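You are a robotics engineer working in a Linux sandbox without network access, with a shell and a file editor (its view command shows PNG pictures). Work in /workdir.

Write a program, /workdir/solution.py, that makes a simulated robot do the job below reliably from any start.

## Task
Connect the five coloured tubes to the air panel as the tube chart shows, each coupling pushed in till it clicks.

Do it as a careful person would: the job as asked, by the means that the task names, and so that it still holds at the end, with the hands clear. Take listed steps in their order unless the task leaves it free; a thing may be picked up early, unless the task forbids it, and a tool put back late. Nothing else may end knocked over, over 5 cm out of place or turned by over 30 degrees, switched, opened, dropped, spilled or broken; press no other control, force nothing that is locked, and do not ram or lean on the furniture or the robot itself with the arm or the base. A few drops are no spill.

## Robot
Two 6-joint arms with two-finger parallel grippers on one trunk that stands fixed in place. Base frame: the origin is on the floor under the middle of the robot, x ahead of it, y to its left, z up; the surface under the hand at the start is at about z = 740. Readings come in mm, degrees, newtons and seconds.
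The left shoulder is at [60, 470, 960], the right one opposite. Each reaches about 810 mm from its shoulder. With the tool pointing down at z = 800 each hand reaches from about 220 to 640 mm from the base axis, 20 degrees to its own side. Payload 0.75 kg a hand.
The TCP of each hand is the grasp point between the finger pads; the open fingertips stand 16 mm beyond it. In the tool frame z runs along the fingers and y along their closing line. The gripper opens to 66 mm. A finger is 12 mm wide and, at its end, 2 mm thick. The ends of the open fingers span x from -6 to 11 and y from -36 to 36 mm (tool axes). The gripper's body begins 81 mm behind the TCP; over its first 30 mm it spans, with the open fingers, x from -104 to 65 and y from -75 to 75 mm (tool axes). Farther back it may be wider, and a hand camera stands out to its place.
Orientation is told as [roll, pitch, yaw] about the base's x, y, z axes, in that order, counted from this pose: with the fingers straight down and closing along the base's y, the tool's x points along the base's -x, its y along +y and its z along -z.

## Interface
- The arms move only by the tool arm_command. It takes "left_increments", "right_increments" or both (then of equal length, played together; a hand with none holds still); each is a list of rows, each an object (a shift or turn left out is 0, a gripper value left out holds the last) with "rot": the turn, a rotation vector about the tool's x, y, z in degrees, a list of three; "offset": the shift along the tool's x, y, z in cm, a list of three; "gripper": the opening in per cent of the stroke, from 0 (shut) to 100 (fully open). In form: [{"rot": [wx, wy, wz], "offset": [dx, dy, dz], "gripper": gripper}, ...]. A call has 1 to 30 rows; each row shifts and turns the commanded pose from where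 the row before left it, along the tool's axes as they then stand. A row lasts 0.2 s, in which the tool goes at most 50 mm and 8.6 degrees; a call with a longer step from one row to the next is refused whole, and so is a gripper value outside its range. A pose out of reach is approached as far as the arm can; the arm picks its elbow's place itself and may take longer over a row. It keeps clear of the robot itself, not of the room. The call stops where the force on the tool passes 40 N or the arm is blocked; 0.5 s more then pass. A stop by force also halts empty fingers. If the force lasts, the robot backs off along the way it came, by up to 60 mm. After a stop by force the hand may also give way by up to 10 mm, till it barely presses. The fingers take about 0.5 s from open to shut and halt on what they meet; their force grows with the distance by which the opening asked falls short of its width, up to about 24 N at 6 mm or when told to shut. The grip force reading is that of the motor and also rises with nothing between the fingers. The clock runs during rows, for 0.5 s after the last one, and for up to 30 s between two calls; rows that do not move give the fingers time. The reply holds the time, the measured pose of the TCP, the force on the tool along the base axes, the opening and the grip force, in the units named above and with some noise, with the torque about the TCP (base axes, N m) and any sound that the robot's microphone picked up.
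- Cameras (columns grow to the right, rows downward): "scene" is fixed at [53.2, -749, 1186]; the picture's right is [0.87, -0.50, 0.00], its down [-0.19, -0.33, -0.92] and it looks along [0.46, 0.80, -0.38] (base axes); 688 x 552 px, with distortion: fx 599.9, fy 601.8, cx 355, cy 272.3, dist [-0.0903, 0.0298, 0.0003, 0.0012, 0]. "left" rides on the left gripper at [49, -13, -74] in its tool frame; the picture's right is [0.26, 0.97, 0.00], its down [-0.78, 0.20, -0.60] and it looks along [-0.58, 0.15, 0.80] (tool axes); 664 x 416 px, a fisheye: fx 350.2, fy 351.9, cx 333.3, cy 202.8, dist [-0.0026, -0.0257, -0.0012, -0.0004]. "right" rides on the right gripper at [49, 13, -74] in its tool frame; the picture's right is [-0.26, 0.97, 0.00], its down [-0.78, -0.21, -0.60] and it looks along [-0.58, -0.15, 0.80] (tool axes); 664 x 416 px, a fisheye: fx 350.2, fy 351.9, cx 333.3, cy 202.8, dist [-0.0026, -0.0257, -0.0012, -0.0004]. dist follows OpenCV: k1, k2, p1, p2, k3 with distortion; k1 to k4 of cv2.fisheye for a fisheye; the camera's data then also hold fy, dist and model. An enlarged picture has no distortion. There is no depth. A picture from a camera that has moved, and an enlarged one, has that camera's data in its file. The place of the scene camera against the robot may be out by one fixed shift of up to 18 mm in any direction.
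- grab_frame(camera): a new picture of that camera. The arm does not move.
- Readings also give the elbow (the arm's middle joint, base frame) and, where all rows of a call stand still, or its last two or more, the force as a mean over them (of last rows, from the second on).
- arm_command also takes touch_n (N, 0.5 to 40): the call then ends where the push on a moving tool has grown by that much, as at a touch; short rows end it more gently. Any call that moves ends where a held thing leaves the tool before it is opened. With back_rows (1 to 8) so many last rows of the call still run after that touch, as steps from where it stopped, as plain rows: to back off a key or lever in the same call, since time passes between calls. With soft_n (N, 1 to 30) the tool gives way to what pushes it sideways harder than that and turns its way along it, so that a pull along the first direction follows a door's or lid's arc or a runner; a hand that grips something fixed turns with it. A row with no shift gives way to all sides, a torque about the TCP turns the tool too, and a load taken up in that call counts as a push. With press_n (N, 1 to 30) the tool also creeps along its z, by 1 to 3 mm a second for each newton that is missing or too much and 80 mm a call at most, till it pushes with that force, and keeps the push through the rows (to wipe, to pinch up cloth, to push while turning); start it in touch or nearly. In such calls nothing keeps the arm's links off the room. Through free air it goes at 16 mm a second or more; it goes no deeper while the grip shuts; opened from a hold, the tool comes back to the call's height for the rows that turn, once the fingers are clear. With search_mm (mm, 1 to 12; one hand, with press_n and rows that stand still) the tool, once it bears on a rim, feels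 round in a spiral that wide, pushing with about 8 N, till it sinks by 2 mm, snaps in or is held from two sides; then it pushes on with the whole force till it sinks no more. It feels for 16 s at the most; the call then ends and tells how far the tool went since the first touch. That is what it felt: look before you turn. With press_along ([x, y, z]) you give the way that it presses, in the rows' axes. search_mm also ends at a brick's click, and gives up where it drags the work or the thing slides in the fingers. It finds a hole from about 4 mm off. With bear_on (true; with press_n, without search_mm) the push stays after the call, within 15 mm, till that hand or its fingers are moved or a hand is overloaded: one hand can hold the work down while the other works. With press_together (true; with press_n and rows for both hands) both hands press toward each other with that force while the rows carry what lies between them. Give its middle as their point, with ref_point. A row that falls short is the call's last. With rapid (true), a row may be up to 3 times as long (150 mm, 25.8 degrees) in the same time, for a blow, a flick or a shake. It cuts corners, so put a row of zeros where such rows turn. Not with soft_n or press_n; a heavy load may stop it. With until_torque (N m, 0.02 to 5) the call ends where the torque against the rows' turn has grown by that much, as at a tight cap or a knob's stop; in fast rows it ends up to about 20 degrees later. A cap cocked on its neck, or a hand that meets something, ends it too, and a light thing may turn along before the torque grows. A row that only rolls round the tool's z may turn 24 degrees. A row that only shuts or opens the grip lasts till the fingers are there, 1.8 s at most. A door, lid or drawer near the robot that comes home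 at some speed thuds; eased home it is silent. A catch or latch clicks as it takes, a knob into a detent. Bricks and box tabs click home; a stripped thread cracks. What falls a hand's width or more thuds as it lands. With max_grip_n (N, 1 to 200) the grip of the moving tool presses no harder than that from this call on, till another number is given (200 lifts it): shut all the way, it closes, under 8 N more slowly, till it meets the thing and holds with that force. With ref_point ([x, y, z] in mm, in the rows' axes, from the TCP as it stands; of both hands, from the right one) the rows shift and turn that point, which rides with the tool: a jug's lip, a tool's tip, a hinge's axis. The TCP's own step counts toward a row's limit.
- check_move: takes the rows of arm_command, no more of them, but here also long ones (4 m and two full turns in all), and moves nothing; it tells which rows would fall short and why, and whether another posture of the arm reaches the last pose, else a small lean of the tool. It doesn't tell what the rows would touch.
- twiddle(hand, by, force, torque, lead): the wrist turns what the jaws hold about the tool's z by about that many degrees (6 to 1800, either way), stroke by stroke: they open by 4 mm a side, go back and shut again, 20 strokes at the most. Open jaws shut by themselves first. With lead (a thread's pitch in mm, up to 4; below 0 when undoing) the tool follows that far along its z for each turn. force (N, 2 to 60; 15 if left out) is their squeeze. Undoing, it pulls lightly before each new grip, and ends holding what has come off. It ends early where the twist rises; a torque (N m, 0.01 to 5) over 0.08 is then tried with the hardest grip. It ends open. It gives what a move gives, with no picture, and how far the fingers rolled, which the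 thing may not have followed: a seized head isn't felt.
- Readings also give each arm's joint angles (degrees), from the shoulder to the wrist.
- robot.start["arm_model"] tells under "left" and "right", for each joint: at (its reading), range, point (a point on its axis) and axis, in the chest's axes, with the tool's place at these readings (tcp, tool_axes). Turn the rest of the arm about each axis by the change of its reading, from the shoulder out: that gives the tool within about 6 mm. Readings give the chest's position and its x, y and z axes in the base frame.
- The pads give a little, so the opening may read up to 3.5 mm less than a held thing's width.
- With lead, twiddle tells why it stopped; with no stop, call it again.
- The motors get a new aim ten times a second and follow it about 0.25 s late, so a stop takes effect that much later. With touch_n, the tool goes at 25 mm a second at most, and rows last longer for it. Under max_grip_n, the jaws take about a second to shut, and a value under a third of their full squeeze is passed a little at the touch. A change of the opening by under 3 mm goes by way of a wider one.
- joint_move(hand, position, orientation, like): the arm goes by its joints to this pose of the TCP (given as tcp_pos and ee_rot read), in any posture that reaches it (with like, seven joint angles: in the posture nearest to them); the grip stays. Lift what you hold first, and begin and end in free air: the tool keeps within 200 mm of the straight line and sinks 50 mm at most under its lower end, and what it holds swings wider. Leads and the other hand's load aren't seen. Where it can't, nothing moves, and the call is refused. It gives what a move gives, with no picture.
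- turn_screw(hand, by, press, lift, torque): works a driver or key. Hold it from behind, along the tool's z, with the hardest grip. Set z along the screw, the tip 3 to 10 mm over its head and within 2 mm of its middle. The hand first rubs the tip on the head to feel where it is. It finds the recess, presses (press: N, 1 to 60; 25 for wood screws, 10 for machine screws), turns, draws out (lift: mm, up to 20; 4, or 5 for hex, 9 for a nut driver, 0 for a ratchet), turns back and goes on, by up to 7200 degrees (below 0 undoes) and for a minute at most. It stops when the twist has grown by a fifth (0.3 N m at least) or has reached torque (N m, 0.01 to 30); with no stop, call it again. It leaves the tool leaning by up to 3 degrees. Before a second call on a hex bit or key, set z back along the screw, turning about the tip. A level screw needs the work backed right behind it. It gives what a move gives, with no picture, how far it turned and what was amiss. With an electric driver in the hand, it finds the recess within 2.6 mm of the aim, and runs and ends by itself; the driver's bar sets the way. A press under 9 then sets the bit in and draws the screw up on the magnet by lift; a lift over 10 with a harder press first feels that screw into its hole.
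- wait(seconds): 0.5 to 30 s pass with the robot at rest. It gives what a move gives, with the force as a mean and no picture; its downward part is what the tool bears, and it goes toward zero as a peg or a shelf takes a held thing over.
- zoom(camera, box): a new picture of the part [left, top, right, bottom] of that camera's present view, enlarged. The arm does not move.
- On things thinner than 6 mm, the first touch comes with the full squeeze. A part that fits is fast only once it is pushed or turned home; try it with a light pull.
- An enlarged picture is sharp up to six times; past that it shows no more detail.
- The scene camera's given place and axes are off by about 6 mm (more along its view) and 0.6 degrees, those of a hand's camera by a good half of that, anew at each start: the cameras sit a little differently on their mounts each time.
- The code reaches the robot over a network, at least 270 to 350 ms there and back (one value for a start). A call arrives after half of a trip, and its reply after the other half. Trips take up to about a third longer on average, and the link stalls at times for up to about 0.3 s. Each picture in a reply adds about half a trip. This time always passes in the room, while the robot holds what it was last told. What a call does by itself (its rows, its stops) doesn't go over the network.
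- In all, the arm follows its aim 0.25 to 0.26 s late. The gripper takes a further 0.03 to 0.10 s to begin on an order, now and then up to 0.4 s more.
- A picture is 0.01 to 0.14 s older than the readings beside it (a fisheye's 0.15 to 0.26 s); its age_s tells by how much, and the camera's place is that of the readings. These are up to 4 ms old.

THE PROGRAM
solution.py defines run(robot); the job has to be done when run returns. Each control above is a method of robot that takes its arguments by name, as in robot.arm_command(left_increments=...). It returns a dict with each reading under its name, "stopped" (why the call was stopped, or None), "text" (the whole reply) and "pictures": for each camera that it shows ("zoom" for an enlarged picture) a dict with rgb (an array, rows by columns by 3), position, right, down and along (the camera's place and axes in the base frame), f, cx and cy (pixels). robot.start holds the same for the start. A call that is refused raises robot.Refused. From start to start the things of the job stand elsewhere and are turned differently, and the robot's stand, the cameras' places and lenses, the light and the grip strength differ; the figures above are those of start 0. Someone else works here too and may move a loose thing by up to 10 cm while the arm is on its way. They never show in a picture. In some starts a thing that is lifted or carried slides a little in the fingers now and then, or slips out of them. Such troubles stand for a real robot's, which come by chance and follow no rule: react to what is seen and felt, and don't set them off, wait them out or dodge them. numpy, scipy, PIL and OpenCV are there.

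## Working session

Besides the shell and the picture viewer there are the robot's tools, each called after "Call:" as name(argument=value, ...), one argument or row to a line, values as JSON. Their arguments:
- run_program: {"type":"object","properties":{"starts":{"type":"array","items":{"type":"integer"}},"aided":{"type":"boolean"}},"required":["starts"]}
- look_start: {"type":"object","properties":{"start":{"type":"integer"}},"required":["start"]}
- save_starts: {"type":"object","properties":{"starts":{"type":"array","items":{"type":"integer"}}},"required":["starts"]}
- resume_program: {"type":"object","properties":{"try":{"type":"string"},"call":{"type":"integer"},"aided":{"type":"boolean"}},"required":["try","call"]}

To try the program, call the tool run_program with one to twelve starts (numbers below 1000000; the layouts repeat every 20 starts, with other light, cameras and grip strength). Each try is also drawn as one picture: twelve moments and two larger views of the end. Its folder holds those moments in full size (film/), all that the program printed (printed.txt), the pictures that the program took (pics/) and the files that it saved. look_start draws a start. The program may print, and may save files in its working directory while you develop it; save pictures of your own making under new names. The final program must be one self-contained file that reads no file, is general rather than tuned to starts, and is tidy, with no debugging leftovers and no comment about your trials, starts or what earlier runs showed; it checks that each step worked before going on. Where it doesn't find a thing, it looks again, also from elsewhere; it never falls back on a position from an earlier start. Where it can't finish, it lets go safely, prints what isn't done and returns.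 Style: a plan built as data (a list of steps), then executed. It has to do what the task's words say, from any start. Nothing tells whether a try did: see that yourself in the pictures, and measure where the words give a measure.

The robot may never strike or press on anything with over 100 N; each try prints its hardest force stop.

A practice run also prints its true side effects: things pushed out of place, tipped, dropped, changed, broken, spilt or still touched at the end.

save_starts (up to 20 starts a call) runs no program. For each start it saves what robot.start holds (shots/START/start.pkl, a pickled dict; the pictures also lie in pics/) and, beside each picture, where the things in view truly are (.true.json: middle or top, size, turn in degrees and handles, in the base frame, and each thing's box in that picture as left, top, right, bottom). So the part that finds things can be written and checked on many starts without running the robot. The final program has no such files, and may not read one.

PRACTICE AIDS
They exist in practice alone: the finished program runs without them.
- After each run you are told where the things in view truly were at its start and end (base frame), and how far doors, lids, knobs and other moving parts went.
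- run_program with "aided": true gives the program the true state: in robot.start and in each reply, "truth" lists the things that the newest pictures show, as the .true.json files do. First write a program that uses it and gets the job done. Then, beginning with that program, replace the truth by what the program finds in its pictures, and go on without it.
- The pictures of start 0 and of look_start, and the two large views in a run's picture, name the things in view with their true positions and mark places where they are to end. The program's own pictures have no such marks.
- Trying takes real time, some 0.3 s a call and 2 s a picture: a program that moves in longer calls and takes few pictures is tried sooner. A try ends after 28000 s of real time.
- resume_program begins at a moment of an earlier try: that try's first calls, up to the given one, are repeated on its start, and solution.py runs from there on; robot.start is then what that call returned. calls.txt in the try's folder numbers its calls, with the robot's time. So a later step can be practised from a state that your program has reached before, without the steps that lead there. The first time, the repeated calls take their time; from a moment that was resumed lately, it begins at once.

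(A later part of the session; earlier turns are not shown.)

Call:
run_program(
  starts=[400000,400081,400162,400243,400324,400405,400486,400567,400648,400729],
  aided=false,
)

```text
start 400000: the program ran to its end; ended at 808 s after 509 calls; force stops 0; side effects: none; picture: runs/055_start400000/film.png
truly, at the start (base frame, mm): blue tube middle [387.0, 95.0, 744.0]; blue coupling middle [491.0, 128.0, 748.0], turned -94.0 degrees; blue coupling middle [485.0, 48.0, 748.0], turned -94.0 degrees; yellow tube middle [300.0, -130.0, 745.0]; yellow coupling middle [383.0, -56.0, 748.0], turned -70.0 degrees; yellow coupling middle [409.0, -136.0, 749.0], turned -72.0 degrees; green tube middle [402.0, 328.0, 744.0]; green coupling middle [509.0, 308.0, 748.0], turned -122.0 degrees; green coupling middle [466.0, 240.0, 748.0], turned -122.0 degrees; red tube middle [333.0, -274.0, 744.0]; red coupling middle [440.0, -295.0, 748.0], turned -123.0 degrees; red coupling middle [397.0, -362.0, 748.0], turned -123.0 degrees; black tube middle [394.0, -121.0, 744.0]; black coupling middle [497.0, -86.0, 748.0], turned -93.0 degrees; black coupling middle [494.0, -166.0, 748.0], turned -93.0 degrees
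truly, at the end (base frame, mm): blue tube middle [439.0, 143.0, 768.0]; blue coupling middle [538.0, 197.0, 780.0], turned -90.0 degrees; blue coupling middle [538.0, 88.0, 780.0], turned -90.0 degrees; yellow tube middle [439.0, 87.0, 769.0]; yellow coupling middle [538.0, 142.0, 780.0], turned -90.0 degrees; yellow coupling middle [538.0, 32.0, 780.0], turned -90.0 degrees; green tube middle [443.0, -105.0, 769.0]; green coupling middle [538.0, -23.0, 780.0], turned -90.0 degrees; green coupling middle [538.0, -187.0, 780.0], turned -91.0 degrees; red tube middle [458.0, -159.0, 770.0]; red coupling middle [538.0, -242.0, 780.0], turned -93.0 degrees; red coupling middle [538.0, -78.0, 780.0], turned -88.0 degrees; black tube middle [454.0, -216.0, 772.0]; black coupling middle [538.0, -297.0, 780.0], turned -91.0 degrees; black coupling middle [538.0, -133.0, 780.0], turned -88.0 degrees
blue tube: clicked into DRYER IN
blue tube: clicked into AIR OUT
yellow tube: clicked into DRYER OUT
yellow tube: clicked into FILTER IN
green tube: clicked into METER IN
green tube: clicked into FILTER OUT
red tube: clicked into METER OUT
red tube: clicked into MIXER IN
black tube: clicked into COUNTER IN
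black tube: clicked into MIXER OUT
All five tubes are connected.

start 400081: the program ran to its end; ended at 956 s after 585 calls; force stops 0; side effects: none; picture: runs/055_start400081/film.png
truly, at the start (base frame, mm): blue tube middle [329.0, 20.0, 745.0]; blue coupling middle [389.0, 114.0, 748.0], turned -54.0 degrees; blue coupling middle [438.0, 36.0, 748.0], turned -59.0 degrees; yellow tube middle [388.0, -210.0, 744.0]; yellow coupling middle [483.0, -157.0, 748.0], turned -83.0 degrees; yellow coupling middle [494.0, -237.0, 748.0], turned -82.0 degrees; green tube middle [379.0, 133.0, 744.0]; green coupling middle [467.0, 198.0, 748.0], turned -76.0 degrees; green coupling middle [487.0, 120.0, 748.0], turned -75.0 degrees; red tube middle [333.0, -398.0, 744.0]; red coupling middle [402.0, -314.0, 748.0], turned -61.0 degrees; red coupling middle [441.0, -384.0, 748.0], turned -61.0 degrees; black tube middle [383.0, -99.0, 744.0]; black coupling middle [472.0, -37.0, 748.0], turned -77.0 degrees; black coupling middle [490.0, -115.0, 748.0], turned -77.0 degrees
truly, at the end (base frame, mm): blue tube middle [438.0, 142.0, 768.0]; blue coupling middle [537.0, 197.0, 780.0], turned -90.0 degrees; blue coupling middle [538.0, 87.0, 780.0], turned -90.0 degrees; yellow tube middle [439.0, 87.0, 766.0]; yellow coupling middle [538.0, 142.0, 780.0], turned -90.0 degrees; green tube middle [443.0, -105.0, 769.0]; green coupling middle [538.0, -187.0, 780.0], turned -91.0 degrees; red tube middle [453.0, -163.0, 778.0]; red coupling middle [538.0, -242.0, 780.0], turned -92.0 degrees; red coupling middle [538.0, -78.0, 780.0], turned -89.0 degrees; black tube middle [443.0, -213.0, 764.0]; black coupling middle [537.0, -133.0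, 780.0], turned -89.0 degrees; black coupling middle [538.0, -297.0, 780.0], turned -91.0 degrees
yellow tube: clicked into DRYER OUT
yellow tube: clicked into FILTER IN
blue tube: clicked into AIR OUT
blue tube: clicked into DRYER IN
black tube: clicked into MIXER OUT
black tube: clicked into COUNTER IN
green tube: clicked into METER IN
green tube: clicked into FILTER OUT
red tube: clicked into METER OUT
red tube: clicked into MIXER IN
All five tubes are connected.

start 400162: the program ran to its end; ended at 896 s after 546 calls; force stops 0; side effects: none; picture: runs/055_start400162/film.png
truly, at the start (base frame, mm): blue tube middle [297.0, 53.0, 744.0]; blue coupling middle [398.0, 94.0, 748.0], turned -89.0 degrees; blue coupling middle [399.0, 14.0, 748.0], turned -89.0 degrees; yellow tube middle [353.0, -203.0, 744.0]; yellow coupling middle [458.0, -173.0, 748.0], turned -95.0 degrees; yellow coupling middle [450.0, -252.0, 748.0], turned -95.0 degrees; green tube middle [361.0, 200.0, 744.0]; green coupling middle [459.0, 247.0, 748.0], turned -86.0 degrees; green coupling middle [464.0, 167.0, 748.0], turned -86.0 degrees; red tube middle [382.0, -346.0, 744.0]; red coupling middle [491.0, -339.0, 748.0], turned -108.0 degrees; red coupling middle [467.0, -415.0, 748.0], turned -107.0 degrees; black tube middle [396.0, 40.0, 747.0]; black coupling middle [503.0, 68.0, 748.0], turned -99.0 degrees; black coupling middle [490.0, -11.0, 748.0], turned -99.0 degrees
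truly, at the end (base frame, mm): blue tube middle [438.0, 144.0, 768.0]; blue coupling middle [538.0, 197.0, 780.0], turned -90.0 degrees; blue coupling middle [537.0, 87.0, 780.0], turned -90.0 degrees; yellow tube middle [438.0, 87.0, 770.0]; yellow coupling middle [537.0, 142.0, 780.0], turned -90.0 degrees; yellow coupling middle [538.0, 33.0, 780.0], turned -90.0 degrees; green tube middle [442.0, -105.0, 770.0]; green coupling middle [537.0, -23.0, 780.0], turned -89.0 degrees; green coupling middle [538.0, -187.0, 780.0], turned -91.0 degrees; red tube middle [458.0, -160.0, 770.0]; red coupling middle [538.0, -242.0, 780.0], turned -92.0 degrees; red coupling middle [538.0, -79.0, 780.0], turned -87.0 degrees; black tube middle [455.0, -213.0, 772.0]; black coupling middle [538.0, -296.0, 780.0], turned -93.0 degrees; black coupling middle [537.0, -133.0, 780.0], turned -88.0 degrees
blue tube: clicked into DRYER IN
blue tube: clicked into AIR OUT
yellow tube: clicked into DRYER OUT
yellow tube: clicked into FILTER IN
green tube: clicked into METER IN
green tube: clicked into FILTER OUT
red tube: clicked into METER OUT
red tube: clicked into MIXER IN
black tube: clicked into COUNTER IN
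black tube: clicked into MIXER OUT
All five tubes are connected.

start 400243: the program ran to its end; ended at 883 s after 543 calls; force stops 0; side effects: none; picture: runs/055_start400243/film.png
truly, at the start (base frame, mm): blue tube middle [389.0, 127.0, 744.0]; blue coupling middle [497.0, 142.0, 748.0], turned -104.0 degrees; blue coupling middle [478.0, 64.0, 748.0], turned -104.0 degrees; yellow tube middle [377.0, -232.0, 744.0]; yellow coupling middle [473.0, -181.0, 748.0], turned -83.0 degrees; yellow coupling middle [483.0, -260.0, 748.0], turned -83.0 degrees; green tube middle [346.0, 246.0, 744.0]; green coupling middle [445.0, 292.0, 748.0], turned -87.0 degrees; green coupling middle [449.0, 212.0, 748.0], turned -87.0 degrees; red tube middle [402.0, -443.0, 744.0]; red coupling middle [481.0, -367.0, 748.0], turned -68.0 degrees; red coupling middle [511.0, -442.0, 748.0], turned -68.0 degrees; black tube middle [340.0, -30.0, 744.0]; black coupling middle [447.0, -16.0, 748.0], turned -104.0 degrees; black coupling middle [428.0, -93.0, 748.0], turned -104.0 degrees
truly, at the end (base frame, mm): blue tube middle [438.0, 143.0, 767.0]; blue coupling middle [537.0, 197.0, 780.0], turned -89.0 degrees; blue coupling middle [538.0, 88.0, 780.0], turned -90.0 degrees; yellow tube middle [438.0, 86.0, 769.0]; yellow coupling middle [537.0, 142.0, 780.0], turned -89.0 degrees; yellow coupling middle [538.0, 32.0, 780.0], turned -89.0 degrees; green tube middle [445.0, -105.0, 762.0]; green coupling middle [538.0, -23.0, 780.0], turned -89.0 degrees; green coupling middle [538.0, -187.0, 780.0], turned -91.0 degrees; red tube middle [453.0, -163.0, 778.0]; red coupling middle [538.0, -242.0, 780.0], turned -92.0 degrees; red coupling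 middle [538.0, -78.0, 780.0], turned -89.0 degrees; black tube middle [444.0, -213.0, 764.0]; black coupling middle [539.0, -132.0, 780.0], turned -89.0 degrees; black coupling middle [538.0, -297.0, 780.0], turned -91.0 degrees
blue tube: clicked into DRYER IN
blue tube: clicked into AIR OUT
yellow tube: clicked into DRYER OUT
yellow tube: clicked into FILTER IN
green tube: clicked into METER IN
green tube: clicked into FILTER OUT
black tube: clicked into MIXER OUT
black tube: clicked into COUNTER IN
red tube: clicked into METER OUT
red tube: clicked into MIXER IN
All five tubes are connected.

start 400324: the program ran to its end; ended at 816 s after 522 calls; force stops 0; side effects: none; picture: runs/055_start400324/film.png
truly, at the start (base frame, mm): blue tube middle [367.0, 115.0, 744.0]; blue coupling middle [467.0, 158.0, 748.0], turned -88.0 degrees; blue coupling middle [470.0, 78.0, 748.0], turned -88.0 degrees; yellow tube middle [357.0, -90.0, 744.0]; yellow coupling middle [466.0, -79.0, 748.0], turned -105.0 degrees; yellow coupling middle [444.0, -156.0, 748.0], turned -105.0 degrees; green tube middle [289.0, 272.0, 744.0]; green coupling middle [376.0, 339.0, 748.0], turned -74.0 degrees; green coupling middle [398.0, 262.0, 748.0], turned -74.0 degrees; red tube middle [366.0, -299.0, 744.0]; red coupling middle [447.0, -226.0, 748.0], turned -70.0 degrees; red coupling middle [475.0, -301.0, 748.0], turned -69.0 degrees; black tube middle [384.0, 0.0, 744.0]; black coupling middle [485.0, 40.0, 748.0], turned -90.0 degrees; black coupling middle [485.0, -40.0, 748.0], turned -90.0 degrees
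truly, at the end (base frame, mm): blue tube middle [439.0, 193.0, 768.0]; blue coupling middle [538.0, 248.0, 780.0], turned -90.0 degrees; blue coupling middle [538.0, 138.0, 780.0], turned -90.0 degrees; yellow tube middle [438.0, 138.0, 769.0]; yellow coupling middle [537.0, 193.0, 780.0], turned -90.0 degrees; yellow coupling middle [538.0, 83.0, 780.0], turned -90.0 degrees; green tube middle [443.0, -55.0, 769.0]; green coupling middle [538.0, 28.0, 780.0], turned -90.0 degrees; green coupling middle [538.0, -137.0, 780.0], turned -91.0 degrees; red tube middle [457.0, -111.0, 771.0]; red coupling middle [538.0, -192.0, 780.0], turned -91.0 degrees; red coupling middle [538.0, -28.0, 780.0], turned -89.0 degrees; black tube middle [454.0, -164.0, 772.0]; black coupling middle [538.0, -246.0, 780.0], turned -93.0 degrees; black coupling middle [538.0, -83.0, 780.0], turned -89.0 degrees
blue tube: clicked into DRYER IN
blue tube: clicked into AIR OUT
yellow tube: clicked into DRYER OUT
yellow tube: another tube is in the fingers' way
yellow tube: clicked into FILTER IN
green tube: clicked into FILTER OUT
green tube: clicked into METER IN
red tube: clicked into METER OUT
red tube: clicked into MIXER IN
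black tube: clicked into COUNTER IN
black tube: clicked into MIXER OUT
All five tubes are connected.

start 400405: the program ran to its end; ended at 879 s after 544 calls; force stops 0; side effects: none; picture: runs/055_start400405/film.png
truly, at the start (base frame, mm): blue tube middle [302.0, 38.0, 744.0]; blue coupling middle [401.0, 83.0, 748.0], turned -87.0 degrees; blue coupling middle [405.0, 3.0, 748.0], turned -87.0 degrees; yellow tube middle [272.0, -226.0, 744.0]; yellow coupling middle [374.0, -188.0, 748.0], turned -91.0 degrees; yellow coupling middle [373.0, -268.0, 748.0], turned -91.0 degrees; green tube middle [282.0, 141.0, 744.0]; green coupling middle [372.0, 203.0, 748.0], turned -77.0 degrees; green coupling middle [389.0, 124.0, 748.0], turned -77.0 degrees; red tube middle [336.0, -445.0, 744.0]; red coupling middle [398.0, -355.0, 748.0], turned -56.0 degrees; red coupling middle [442.0, -422.0, 748.0], turned -56.0 degrees; black tube middle [320.0, -57.0, 744.0]; black coupling middle [428.0, -63.0, 748.0], turned -115.0 degrees; black coupling middle [395.0, -136.0, 748.0], turned -115.0 degrees; tube chart middle [749.0, -146.0, 903.0], turned -90.0 degrees
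truly, at the end (base frame, mm): blue tube middle [388.0, 93.0, 770.0]; blue coupling middle [488.0, 148.0, 780.0], turned -90.0 degrees; blue coupling middle [488.0, 37.0, 780.0], turned -90.0 degrees; yellow tube middle [388.0, 36.0, 768.0]; yellow coupling middle [487.0, 92.0, 780.0], turned -89.0 degrees; yellow coupling middle [488.0, -17.0, 780.0], turned -90.0 degrees; green tube middle [394.0, -158.0, 766.0]; green coupling middle [488.0, -73.0, 780.0], turned -89.0 degrees; green coupling middle [488.0, -237.0, 780.0], turned -91.0 degrees; red tube middle [405.0, -206.0, 781.0]; red coupling middle [488.0, -292.0, 781.0], turned -92.0 degrees; red coupling middle [488.0, -129.0, 780.0], turned -87.0 degrees; black tube middle [394.0, -266.0, 766.0]; black coupling middle [488.0, -183.0, 780.0], turned -90.0 degrees; black coupling middle [488.0, -347.0, 780.0], turned -91.0 degrees
black tube: clicked into COUNTER IN
black tube: clicked into MIXER OUT
green tube: clicked into METER IN
green tube: clicked into FILTER OUT
red tube: clicked into MIXER IN
red tube: clicked into METER OUT
yellow tube: clicked into FILTER IN
yellow tube: clicked into DRYER OUT
blue tube: clicked into AIR OUT
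blue tube: clicked into DRYER IN
All five tubes are connected.

start 400486: the program ran to its end; ended at 956 s after 579 calls; force stops 0; side effects: none; picture: runs/055_start400486/film.png
truly, at the start (base frame, mm): blue tube middle [278.0, 107.0, 744.0]; blue coupling middle [377.0, 151.0, 748.0], turned -88.0 degrees; blue coupling middle [382.0, 72.0, 748.0], turned -88.0 degrees; yellow tube middle [372.0, -83.0, 746.0]; yellow coupling middle [476.0, -35.0, 748.0], turned -109.0 degrees; yellow coupling middle [450.0, -111.0, 748.0], turned -110.0 degrees; green tube middle [380.0, 394.0, 744.0]; green coupling middle [488.0, 409.0, 748.0], turned -104.0 degrees; green coupling middle [469.0, 331.0, 748.0], turned -104.0 degrees; red tube middle [284.0, -144.0, 745.0]; red coupling middle [377.0, -86.0, 749.0], turned -80.0 degrees; red coupling middle [391.0, -166.0, 748.0], turned -81.0 degrees; black tube middle [391.0, 164.0, 744.0]; black coupling middle [499.0, 163.0, 748.0], turned -113.0 degrees; black coupling middle [469.0, 89.0, 748.0], turned -112.0 degrees; tube chart middle [782.0, 77.0, 903.0], turned -93.0 degrees
truly, at the end (base frame, mm): blue tube middle [439.0, 241.0, 766.0]; blue coupling middle [538.0, 297.0, 780.0], turned -89.0 degrees; blue coupling middle [538.0, 188.0, 780.0], turned -90.0 degrees; yellow tube middle [451.0, 156.0, 770.0]; yellow coupling middle [538.0, 243.0, 780.0], turned -90.0 degrees; yellow coupling middle [538.0, 133.0, 780.0], turned -90.0 degrees; green tube middle [443.0, -5.0, 765.0]; green coupling middle [538.0, 77.0, 780.0], turned -89.0 degrees; green coupling middle [538.0, -87.0, 780.0], turned -91.0 degrees; red tube middle [455.0, -65.0, 780.0]; red coupling middle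 [538.0, -142.0, 780.0], turned -92.0 degrees; red coupling middle [538.0, 22.0, 780.0], turned -88.0 degrees; black tube middle [443.0, -114.0, 767.0]; black coupling middle [538.0, -33.0, 780.0], turned -89.0 degrees; black coupling middle [539.0, -197.0, 780.0], turned -90.0 degrees
blue tube: clicked into AIR OUT
blue tube: clicked into DRYER IN
yellow tube: clicked into DRYER OUT
yellow tube: clicked into FILTER IN
green tube: clicked into FILTER OUT
green tube: clicked into METER IN
black tube: clicked into MIXER OUT
black tube: clicked into COUNTER IN
red tube: clicked into METER OUT
red tube: clicked into MIXER IN
All five tubes are connected.

start 400567: the program ran to its end; ended at 932 s after 583 calls; force stops 0; side effects: none; picture: runs/055_start400567/film.png
truly, at the start (base frame, mm): blue tube middle [376.0, 72.0, 744.0]; blue coupling middle [475.0, 118.0, 748.0], turned -87.0 degrees; blue coupling middle [480.0, 38.0, 748.0], turned -87.0 degrees; yellow tube middle [372.0, -263.0, 744.0]; yellow coupling middle [470.0, -216.0, 748.0], turned -86.0 degrees; yellow coupling middle [476.0, -296.0, 748.0], turned -86.0 degrees; green tube middle [402.0, 226.0, 744.0]; green coupling middle [507.0, 252.0, 748.0], turned -98.0 degrees; green coupling middle [497.0, 173.0, 748.0], turned -98.0 degrees; red tube middle [262.0, -283.0, 744.0]; red coupling middle [366.0, -248.0, 748.0], turned -93.0 degrees; red coupling middle [361.0, -332.0, 748.0], turned -95.0 degrees; black tube middle [388.0, -93.0, 744.0]; black coupling middle [480.0, -35.0, 748.0], turned -80.0 degrees; black coupling middle [495.0, -114.0, 748.0], turned -80.0 degrees
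truly, at the end (base frame, mm): blue tube middle [438.0, 93.0, 768.0]; blue coupling middle [537.0, 148.0, 780.0], turned -90.0 degrees; blue coupling middle [538.0, 38.0, 780.0], turned -90.0 degrees; yellow tube middle [438.0, 38.0, 771.0]; yellow coupling middle [538.0, 93.0, 780.0], turned -90.0 degrees; yellow coupling middle [538.0, -17.0, 780.0], turned -90.0 degrees; green tube middle [444.0, -155.0, 766.0]; green coupling middle [538.0, -73.0, 780.0], turned -89.0 degrees; green coupling middle [538.0, -237.0, 780.0], turned -91.0 degrees; red tube middle [454.0, -214.0, 781.0]; red coupling middle [539.0, -292.0, 780.0], turned -91.0 degrees; red coupling middle [539.0, -127.0, 780.0], turned -89.0 degrees; black tube middle [443.0, -263.0, 768.0]; black coupling middle [538.0, -183.0, 780.0], turned -89.0 degrees; black coupling middle [539.0, -347.0, 780.0], turned -91.0 degrees
blue tube: clicked into DRYER IN
blue tube: clicked into AIR OUT
yellow tube: clicked into DRYER OUT
yellow tube: clicked into FILTER IN
green tube: clicked into METER IN
green tube: clicked into FILTER OUT
black tube: clicked into MIXER OUT
black tube: clicked into COUNTER IN
red tube: clicked into METER OUT
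red tube: clicked into MIXER IN
All five tubes are connected.

start 400648: the program ran to its end; ended at 874 s after 553 calls; force stops 0; side effects: none; picture: runs/055_start400648/film.png
truly, at the start (base frame, mm): blue tube middle [302.0, 124.0, 744.0]; blue coupling middle [409.0, 143.0, 748.0], turned -101.0 degrees; blue coupling middle [394.0, 65.0, 748.0], turned -101.0 degrees; yellow tube middle [329.0, -239.0, 744.0]; yellow coupling middle [425.0, -181.0, 748.0], turned -79.0 degrees; yellow coupling middle [432.0, -262.0, 748.0], turned -79.0 degrees; green tube middle [273.0, 291.0, 744.0]; green coupling middle [382.0, 290.0, 748.0], turned -113.0 degrees; green coupling middle [351.0, 216.0, 748.0], turned -113.0 degrees; red tube middle [250.0, -330.0, 744.0]; red coupling middle [342.0, -374.0, 748.0], turned -136.0 degrees; red coupling middle [320.0, -402.0, 748.0], turned -115.0 degrees; black tube middle [341.0, -130.0, 744.0]; black coupling middle [424.0, -59.0, 748.0], turned -71.0 degrees; black coupling middle [450.0, -135.0, 748.0], turned -71.0 degrees
truly, at the end (base frame, mm): blue tube middle [388.0, 143.0, 768.0]; blue coupling middle [488.0, 197.0, 780.0], turned -90.0 degrees; blue coupling middle [487.0, 87.0, 780.0], turned -90.0 degrees; yellow tube middle [388.0, 87.0, 769.0]; yellow coupling middle [488.0, 142.0, 780.0], turned -89.0 degrees; yellow coupling middle [488.0, 32.0, 780.0], turned -89.0 degrees; green tube middle [394.0, -105.0, 765.0]; green coupling middle [488.0, -23.0, 780.0], turned -89.0 degrees; green coupling middle [488.0, -187.0, 780.0], turned -91.0 degrees; red tube middle [404.0, -164.0, 779.0]; red coupling middle [488.0, -242.0, 780.0], turned -91.0 degrees; red coupling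 middle [488.0, -78.0, 780.0], turned -90.0 degrees; black tube middle [393.0, -213.0, 766.0]; black coupling middle [488.0, -133.0, 780.0], turned -89.0 degrees; black coupling middle [488.0, -297.0, 780.0], turned -91.0 degrees
blue tube: clicked into DRYER IN
blue tube: clicked into AIR OUT
yellow tube: clicked into DRYER OUT
yellow tube: clicked into FILTER IN
green tube: clicked into FILTER OUT
green tube: clicked into METER IN
black tube: clicked into MIXER OUT
black tube: clicked into COUNTER IN
red tube: clicked into METER OUT
red tube: clicked into MIXER IN
All five tubes are connected.

start 400729: the program ran to its end; ended at 875 s after 572 calls; force stops 0; side effects: none; picture: runs/055_start400729/film.png
truly, at the start (base frame, mm): blue tube middle [372.0, 97.0, 744.0]; blue coupling middle [479.0, 119.0, 748.0], turned -99.0 degrees; blue coupling middle [466.0, 40.0, 748.0], turned -99.0 degrees; yellow tube middle [355.0, -250.0, 744.0]; yellow coupling middle [460.0, -218.0, 748.0], turned -94.0 degrees; yellow coupling middle [454.0, -298.0, 748.0], turned -94.0 degrees; green tube middle [445.0, 296.0, 744.0]; green coupling middle [553.0, 280.0, 748.0], turned -120.0 degrees; green coupling middle [513.0, 211.0, 748.0], turned -120.0 degrees; red tube middle [369.0, -488.0, 744.0]; red coupling middle [438.0, -404.0, 748.0], turned -61.0 degrees; red coupling middle [477.0, -474.0, 748.0], turned -61.0 degrees; black tube middle [398.0, -133.0, 744.0]; black coupling middle [502.0, -101.0, 748.0], turned -95.0 degrees; black coupling middle [495.0, -181.0, 748.0], turned -95.0 degrees
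truly, at the end (base frame, mm): blue tube middle [438.0, 93.0, 767.0]; blue coupling middle [538.0, 147.0, 780.0], turned -90.0 degrees; blue coupling middle [538.0, 38.0, 780.0], turned -90.0 degrees; yellow tube middle [438.0, 36.0, 770.0]; yellow coupling middle [538.0, 92.0, 780.0], turned -89.0 degrees; yellow coupling middle [538.0, -18.0, 780.0], turned -90.0 degrees; green tube middle [444.0, -155.0, 765.0]; green coupling middle [538.0, -73.0, 780.0], turned -89.0 degrees; green coupling middle [538.0, -237.0, 780.0], turned -91.0 degrees; red tube middle [453.0, -216.0, 780.0]; red coupling middle [538.0, -292.0, 780.0], turned -91.0 degrees; red coupling middle [537.0, -128.0, 780.0], turned -88.0 degrees; black tube middle [443.0, -264.0, 767.0]; black coupling middle [538.0, -183.0, 780.0], turned -89.0 degrees; black coupling middle [538.0, -347.0, 780.0], turned -91.0 degrees
blue tube: clicked into DRYER IN
blue tube: clicked into AIR OUT
yellow tube: clicked into DRYER OUT
yellow tube: clicked into FILTER IN
green tube: clicked into FILTER OUT
green tube: clicked into METER IN
black tube: clicked into MIXER OUT
black tube: clicked into COUNTER IN
red tube: clicked into METER OUT
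red tube: clicked into MIXER IN
All five tubes are connected.
```

```bash
cd /workdir && ls runs/055_start400081/pics | grep png | tail -7; ls runs/055_start400486/pics | grep png | tail -6; python3 - <<'E'
import cv2,glob,numpy as np
rows=[]
for r in ('055_start400081','055_start400486'):
    f=sorted(glob.glob(f'runs/{r}/pics/*zoom*.png'))[-5:]
    rows.append(np.hstack([cv2.resize(cv2.imread(x),(380,380),interpolation=cv2.INTER_AREA) for x in f]))
cv2.imwrite('v/a.png',np.vstack(rows))
E
```

```text
590_zoom.png
600_zoom.png
623_zoom.png
625_zoom.png
627_zoom.png
631_zoom.png
634_zoom.png
596_zoom.png
619_zoom.png
621_zoom.png
625_zoom.png
627_zoom.png
629_zoom.png
```

View /workdir/v/a.png

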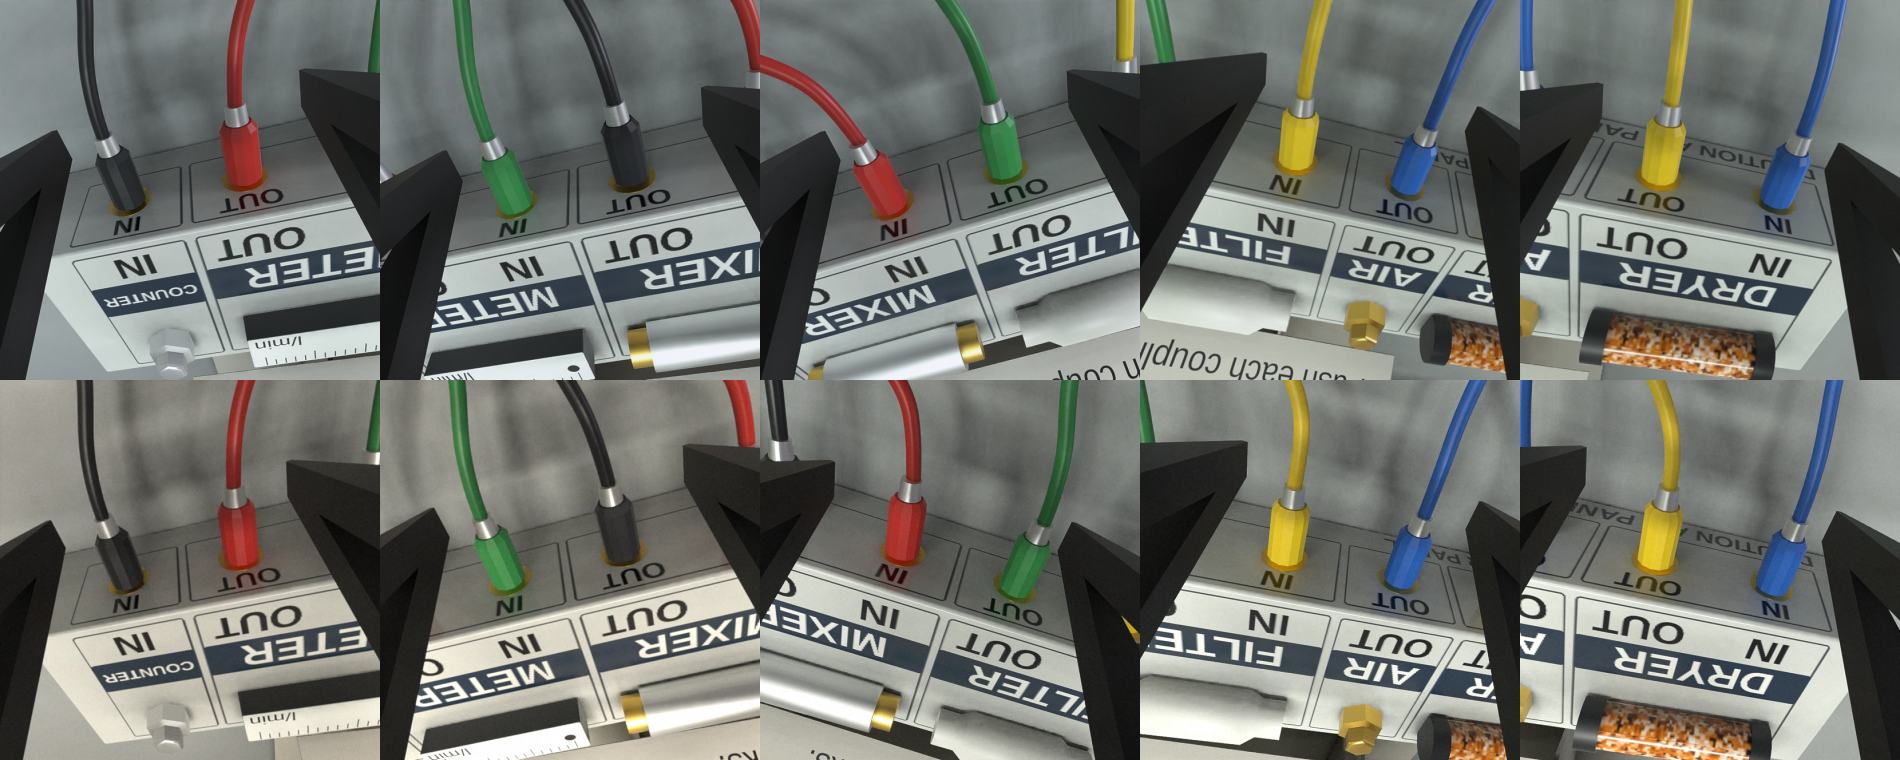

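View /workdir/runs/055_start400081/film.png

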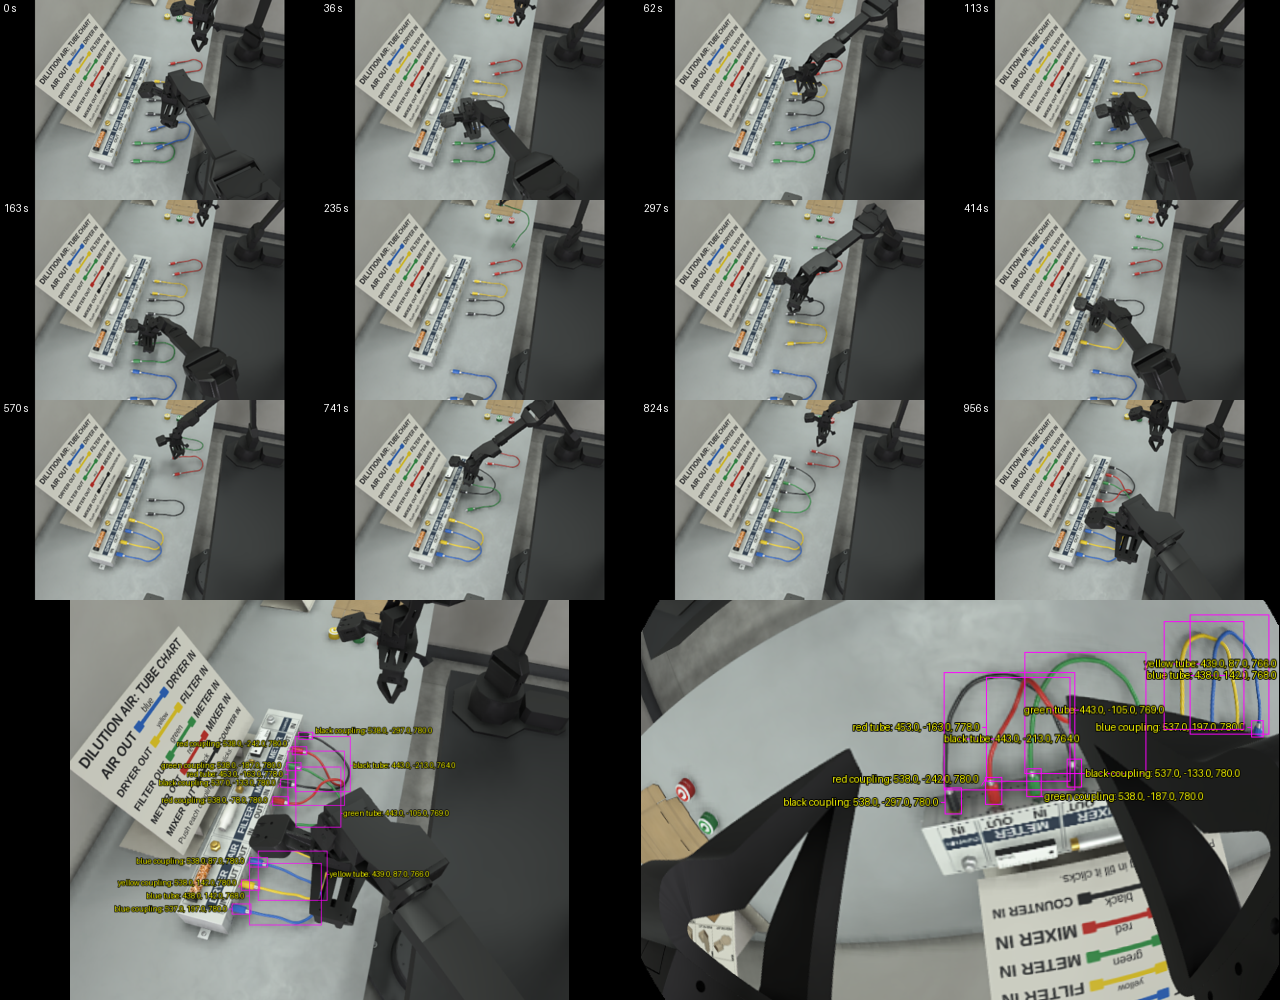

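View /workdir/runs/055_start400486/film.png

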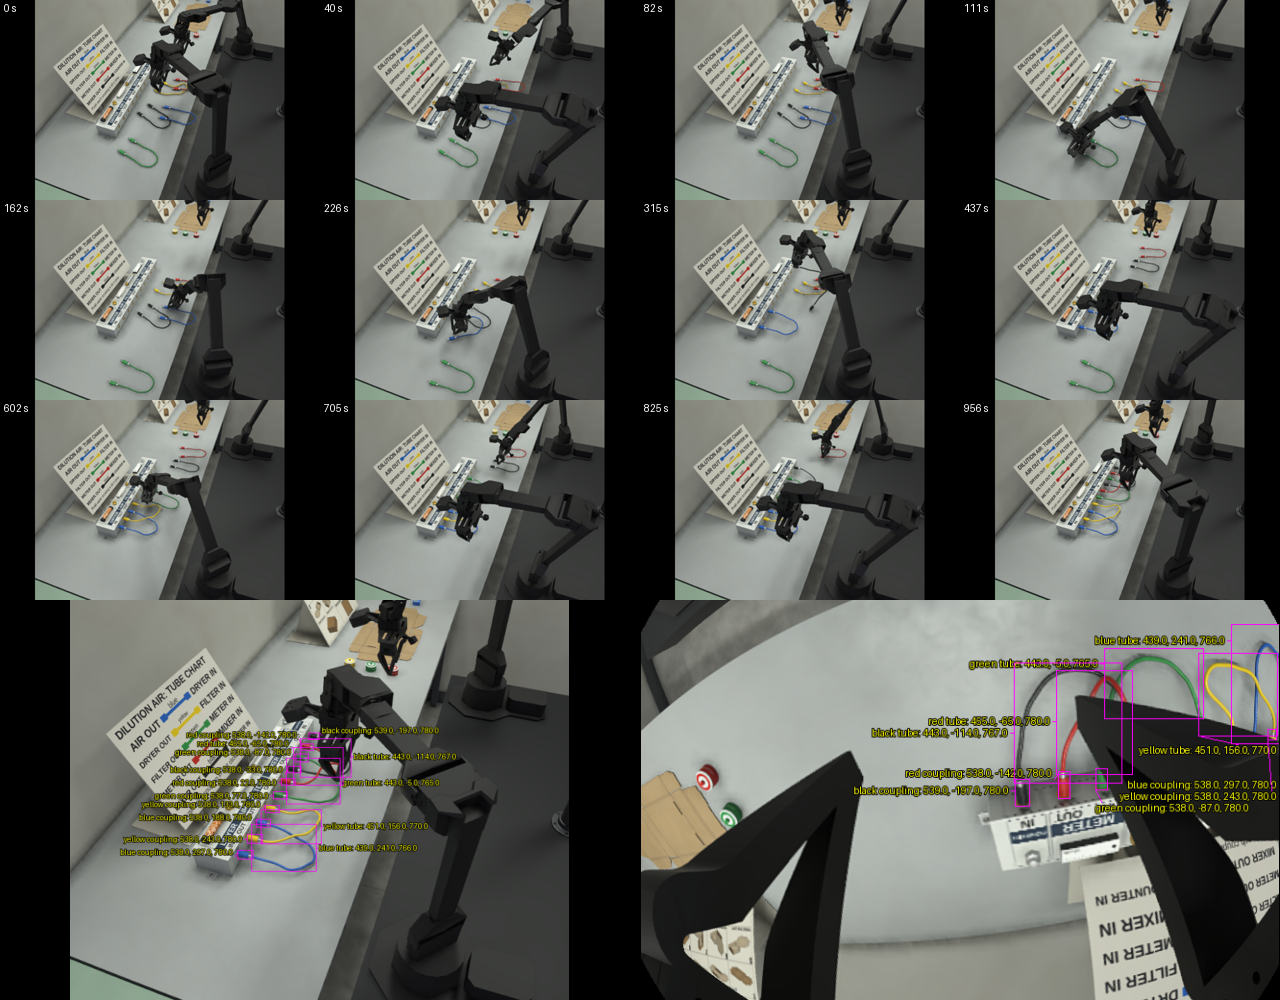

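```bash
cd /workdir && cmp solution.py dev/final_054.py && echo "same as tested" && grep -n -i -E 'dbg|note\(|DEV\b|traceback|PUSH\.|open\(|pickle|truth|trial|earlier run|sleep' solution.py; grep -n '#' solution.py | grep -v -- '-----'; tail -18 solution.py; cat runs/05[45]_*/printed.txt | grep -v -E 'clicked into|All five' | sort | uniq -c
```

```text
same as tested
17:# The panel's modules with their ports, from left to right, and the tube chart.
27:# The panel's own frame: origin on the table under the middle of its front, x into it, y left.
34:# A coupling along its axis, from its middle toward its nose: (from, radius, to, radius, coloured).
40:# A tube's length between its couplings, and the width of the U that it springs into when laid down.
42:# Bound for a port, a hanging tube touches down this far to its free end's side and is drawn open to that width.
44:# The hue and chroma of the coloured tubes.
47:# A finger in the tool's axes, from its tip back: (z, front x, back x, inner y, outer y beside the opening).
52:# Heights of the hand: to carry a tethered end, to pass over the panel, and with a whole tube
53:# hanging from it, where its free end stands on the table and where it clears everything.
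454:# Where a coupling shows its colour and where it doesn't: (spots along and across it, radius there, coloured, weight).
759:    # Spread of the unknowns: joint offsets, sag of shoulder and elbow, shift and turn of the camera.
1068:# One move of a coupling: to a port, or else to a spot (y) on the table. mate: the side on which
1069:# the tube's other end comes down, 1 for left and -1 for right; 0 if that end is plugged in.
1107:    # The stretch that a tube sweeps as it is laid down, from its middle: on the hand's side and the other.
1281:    # Views of the panel's end on the arm's own side: how far along it, how high above the ports, distance, lean.
1283:    # Views for calibration: y toward the arm's own side, distance, lean, roll, yaw.
1286:    # Views of the table (panel frame): x, y, height, lean.
1450:            # Hooked ends only part when the upper one is lifted, so the two take turns.
        for arm in self.arms:
            arm.go(Pose(np.array([320.0, arm.side * 220, HANGING_Z]), DOWN))


def run(robot):
    job = Job(robot)
    plan = [(job.find_panel,), (job.calibrate, "left"), (job.calibrate, "right"), (job.survey,)]
    for patience in (14, 18, 22, 26):
        plan += [(job.connect_tubes, patience), (job.inspect,)]
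    plan += [(job.withdraw,)]
    try:
        for step, *arguments in plan:
            step(*arguments)
    except Exception as trouble:
        print(f"Giving up: {trouble}")
        job.let_go()
    missing = [f"{colour} tube to {PORTS[port]}" for colour in CHART for port in job.open_ports(colour)]
    print("Not done: " + ", ".join(missing) if missing else "All five tubes are connected.")
      1 black tube: the hand has no room at the coupling
      1 red tube: holds without a click in METER OUT
      1 red tube: may be loose in METER OUT
      1 yellow tube: another tube is in the fingers' way
```

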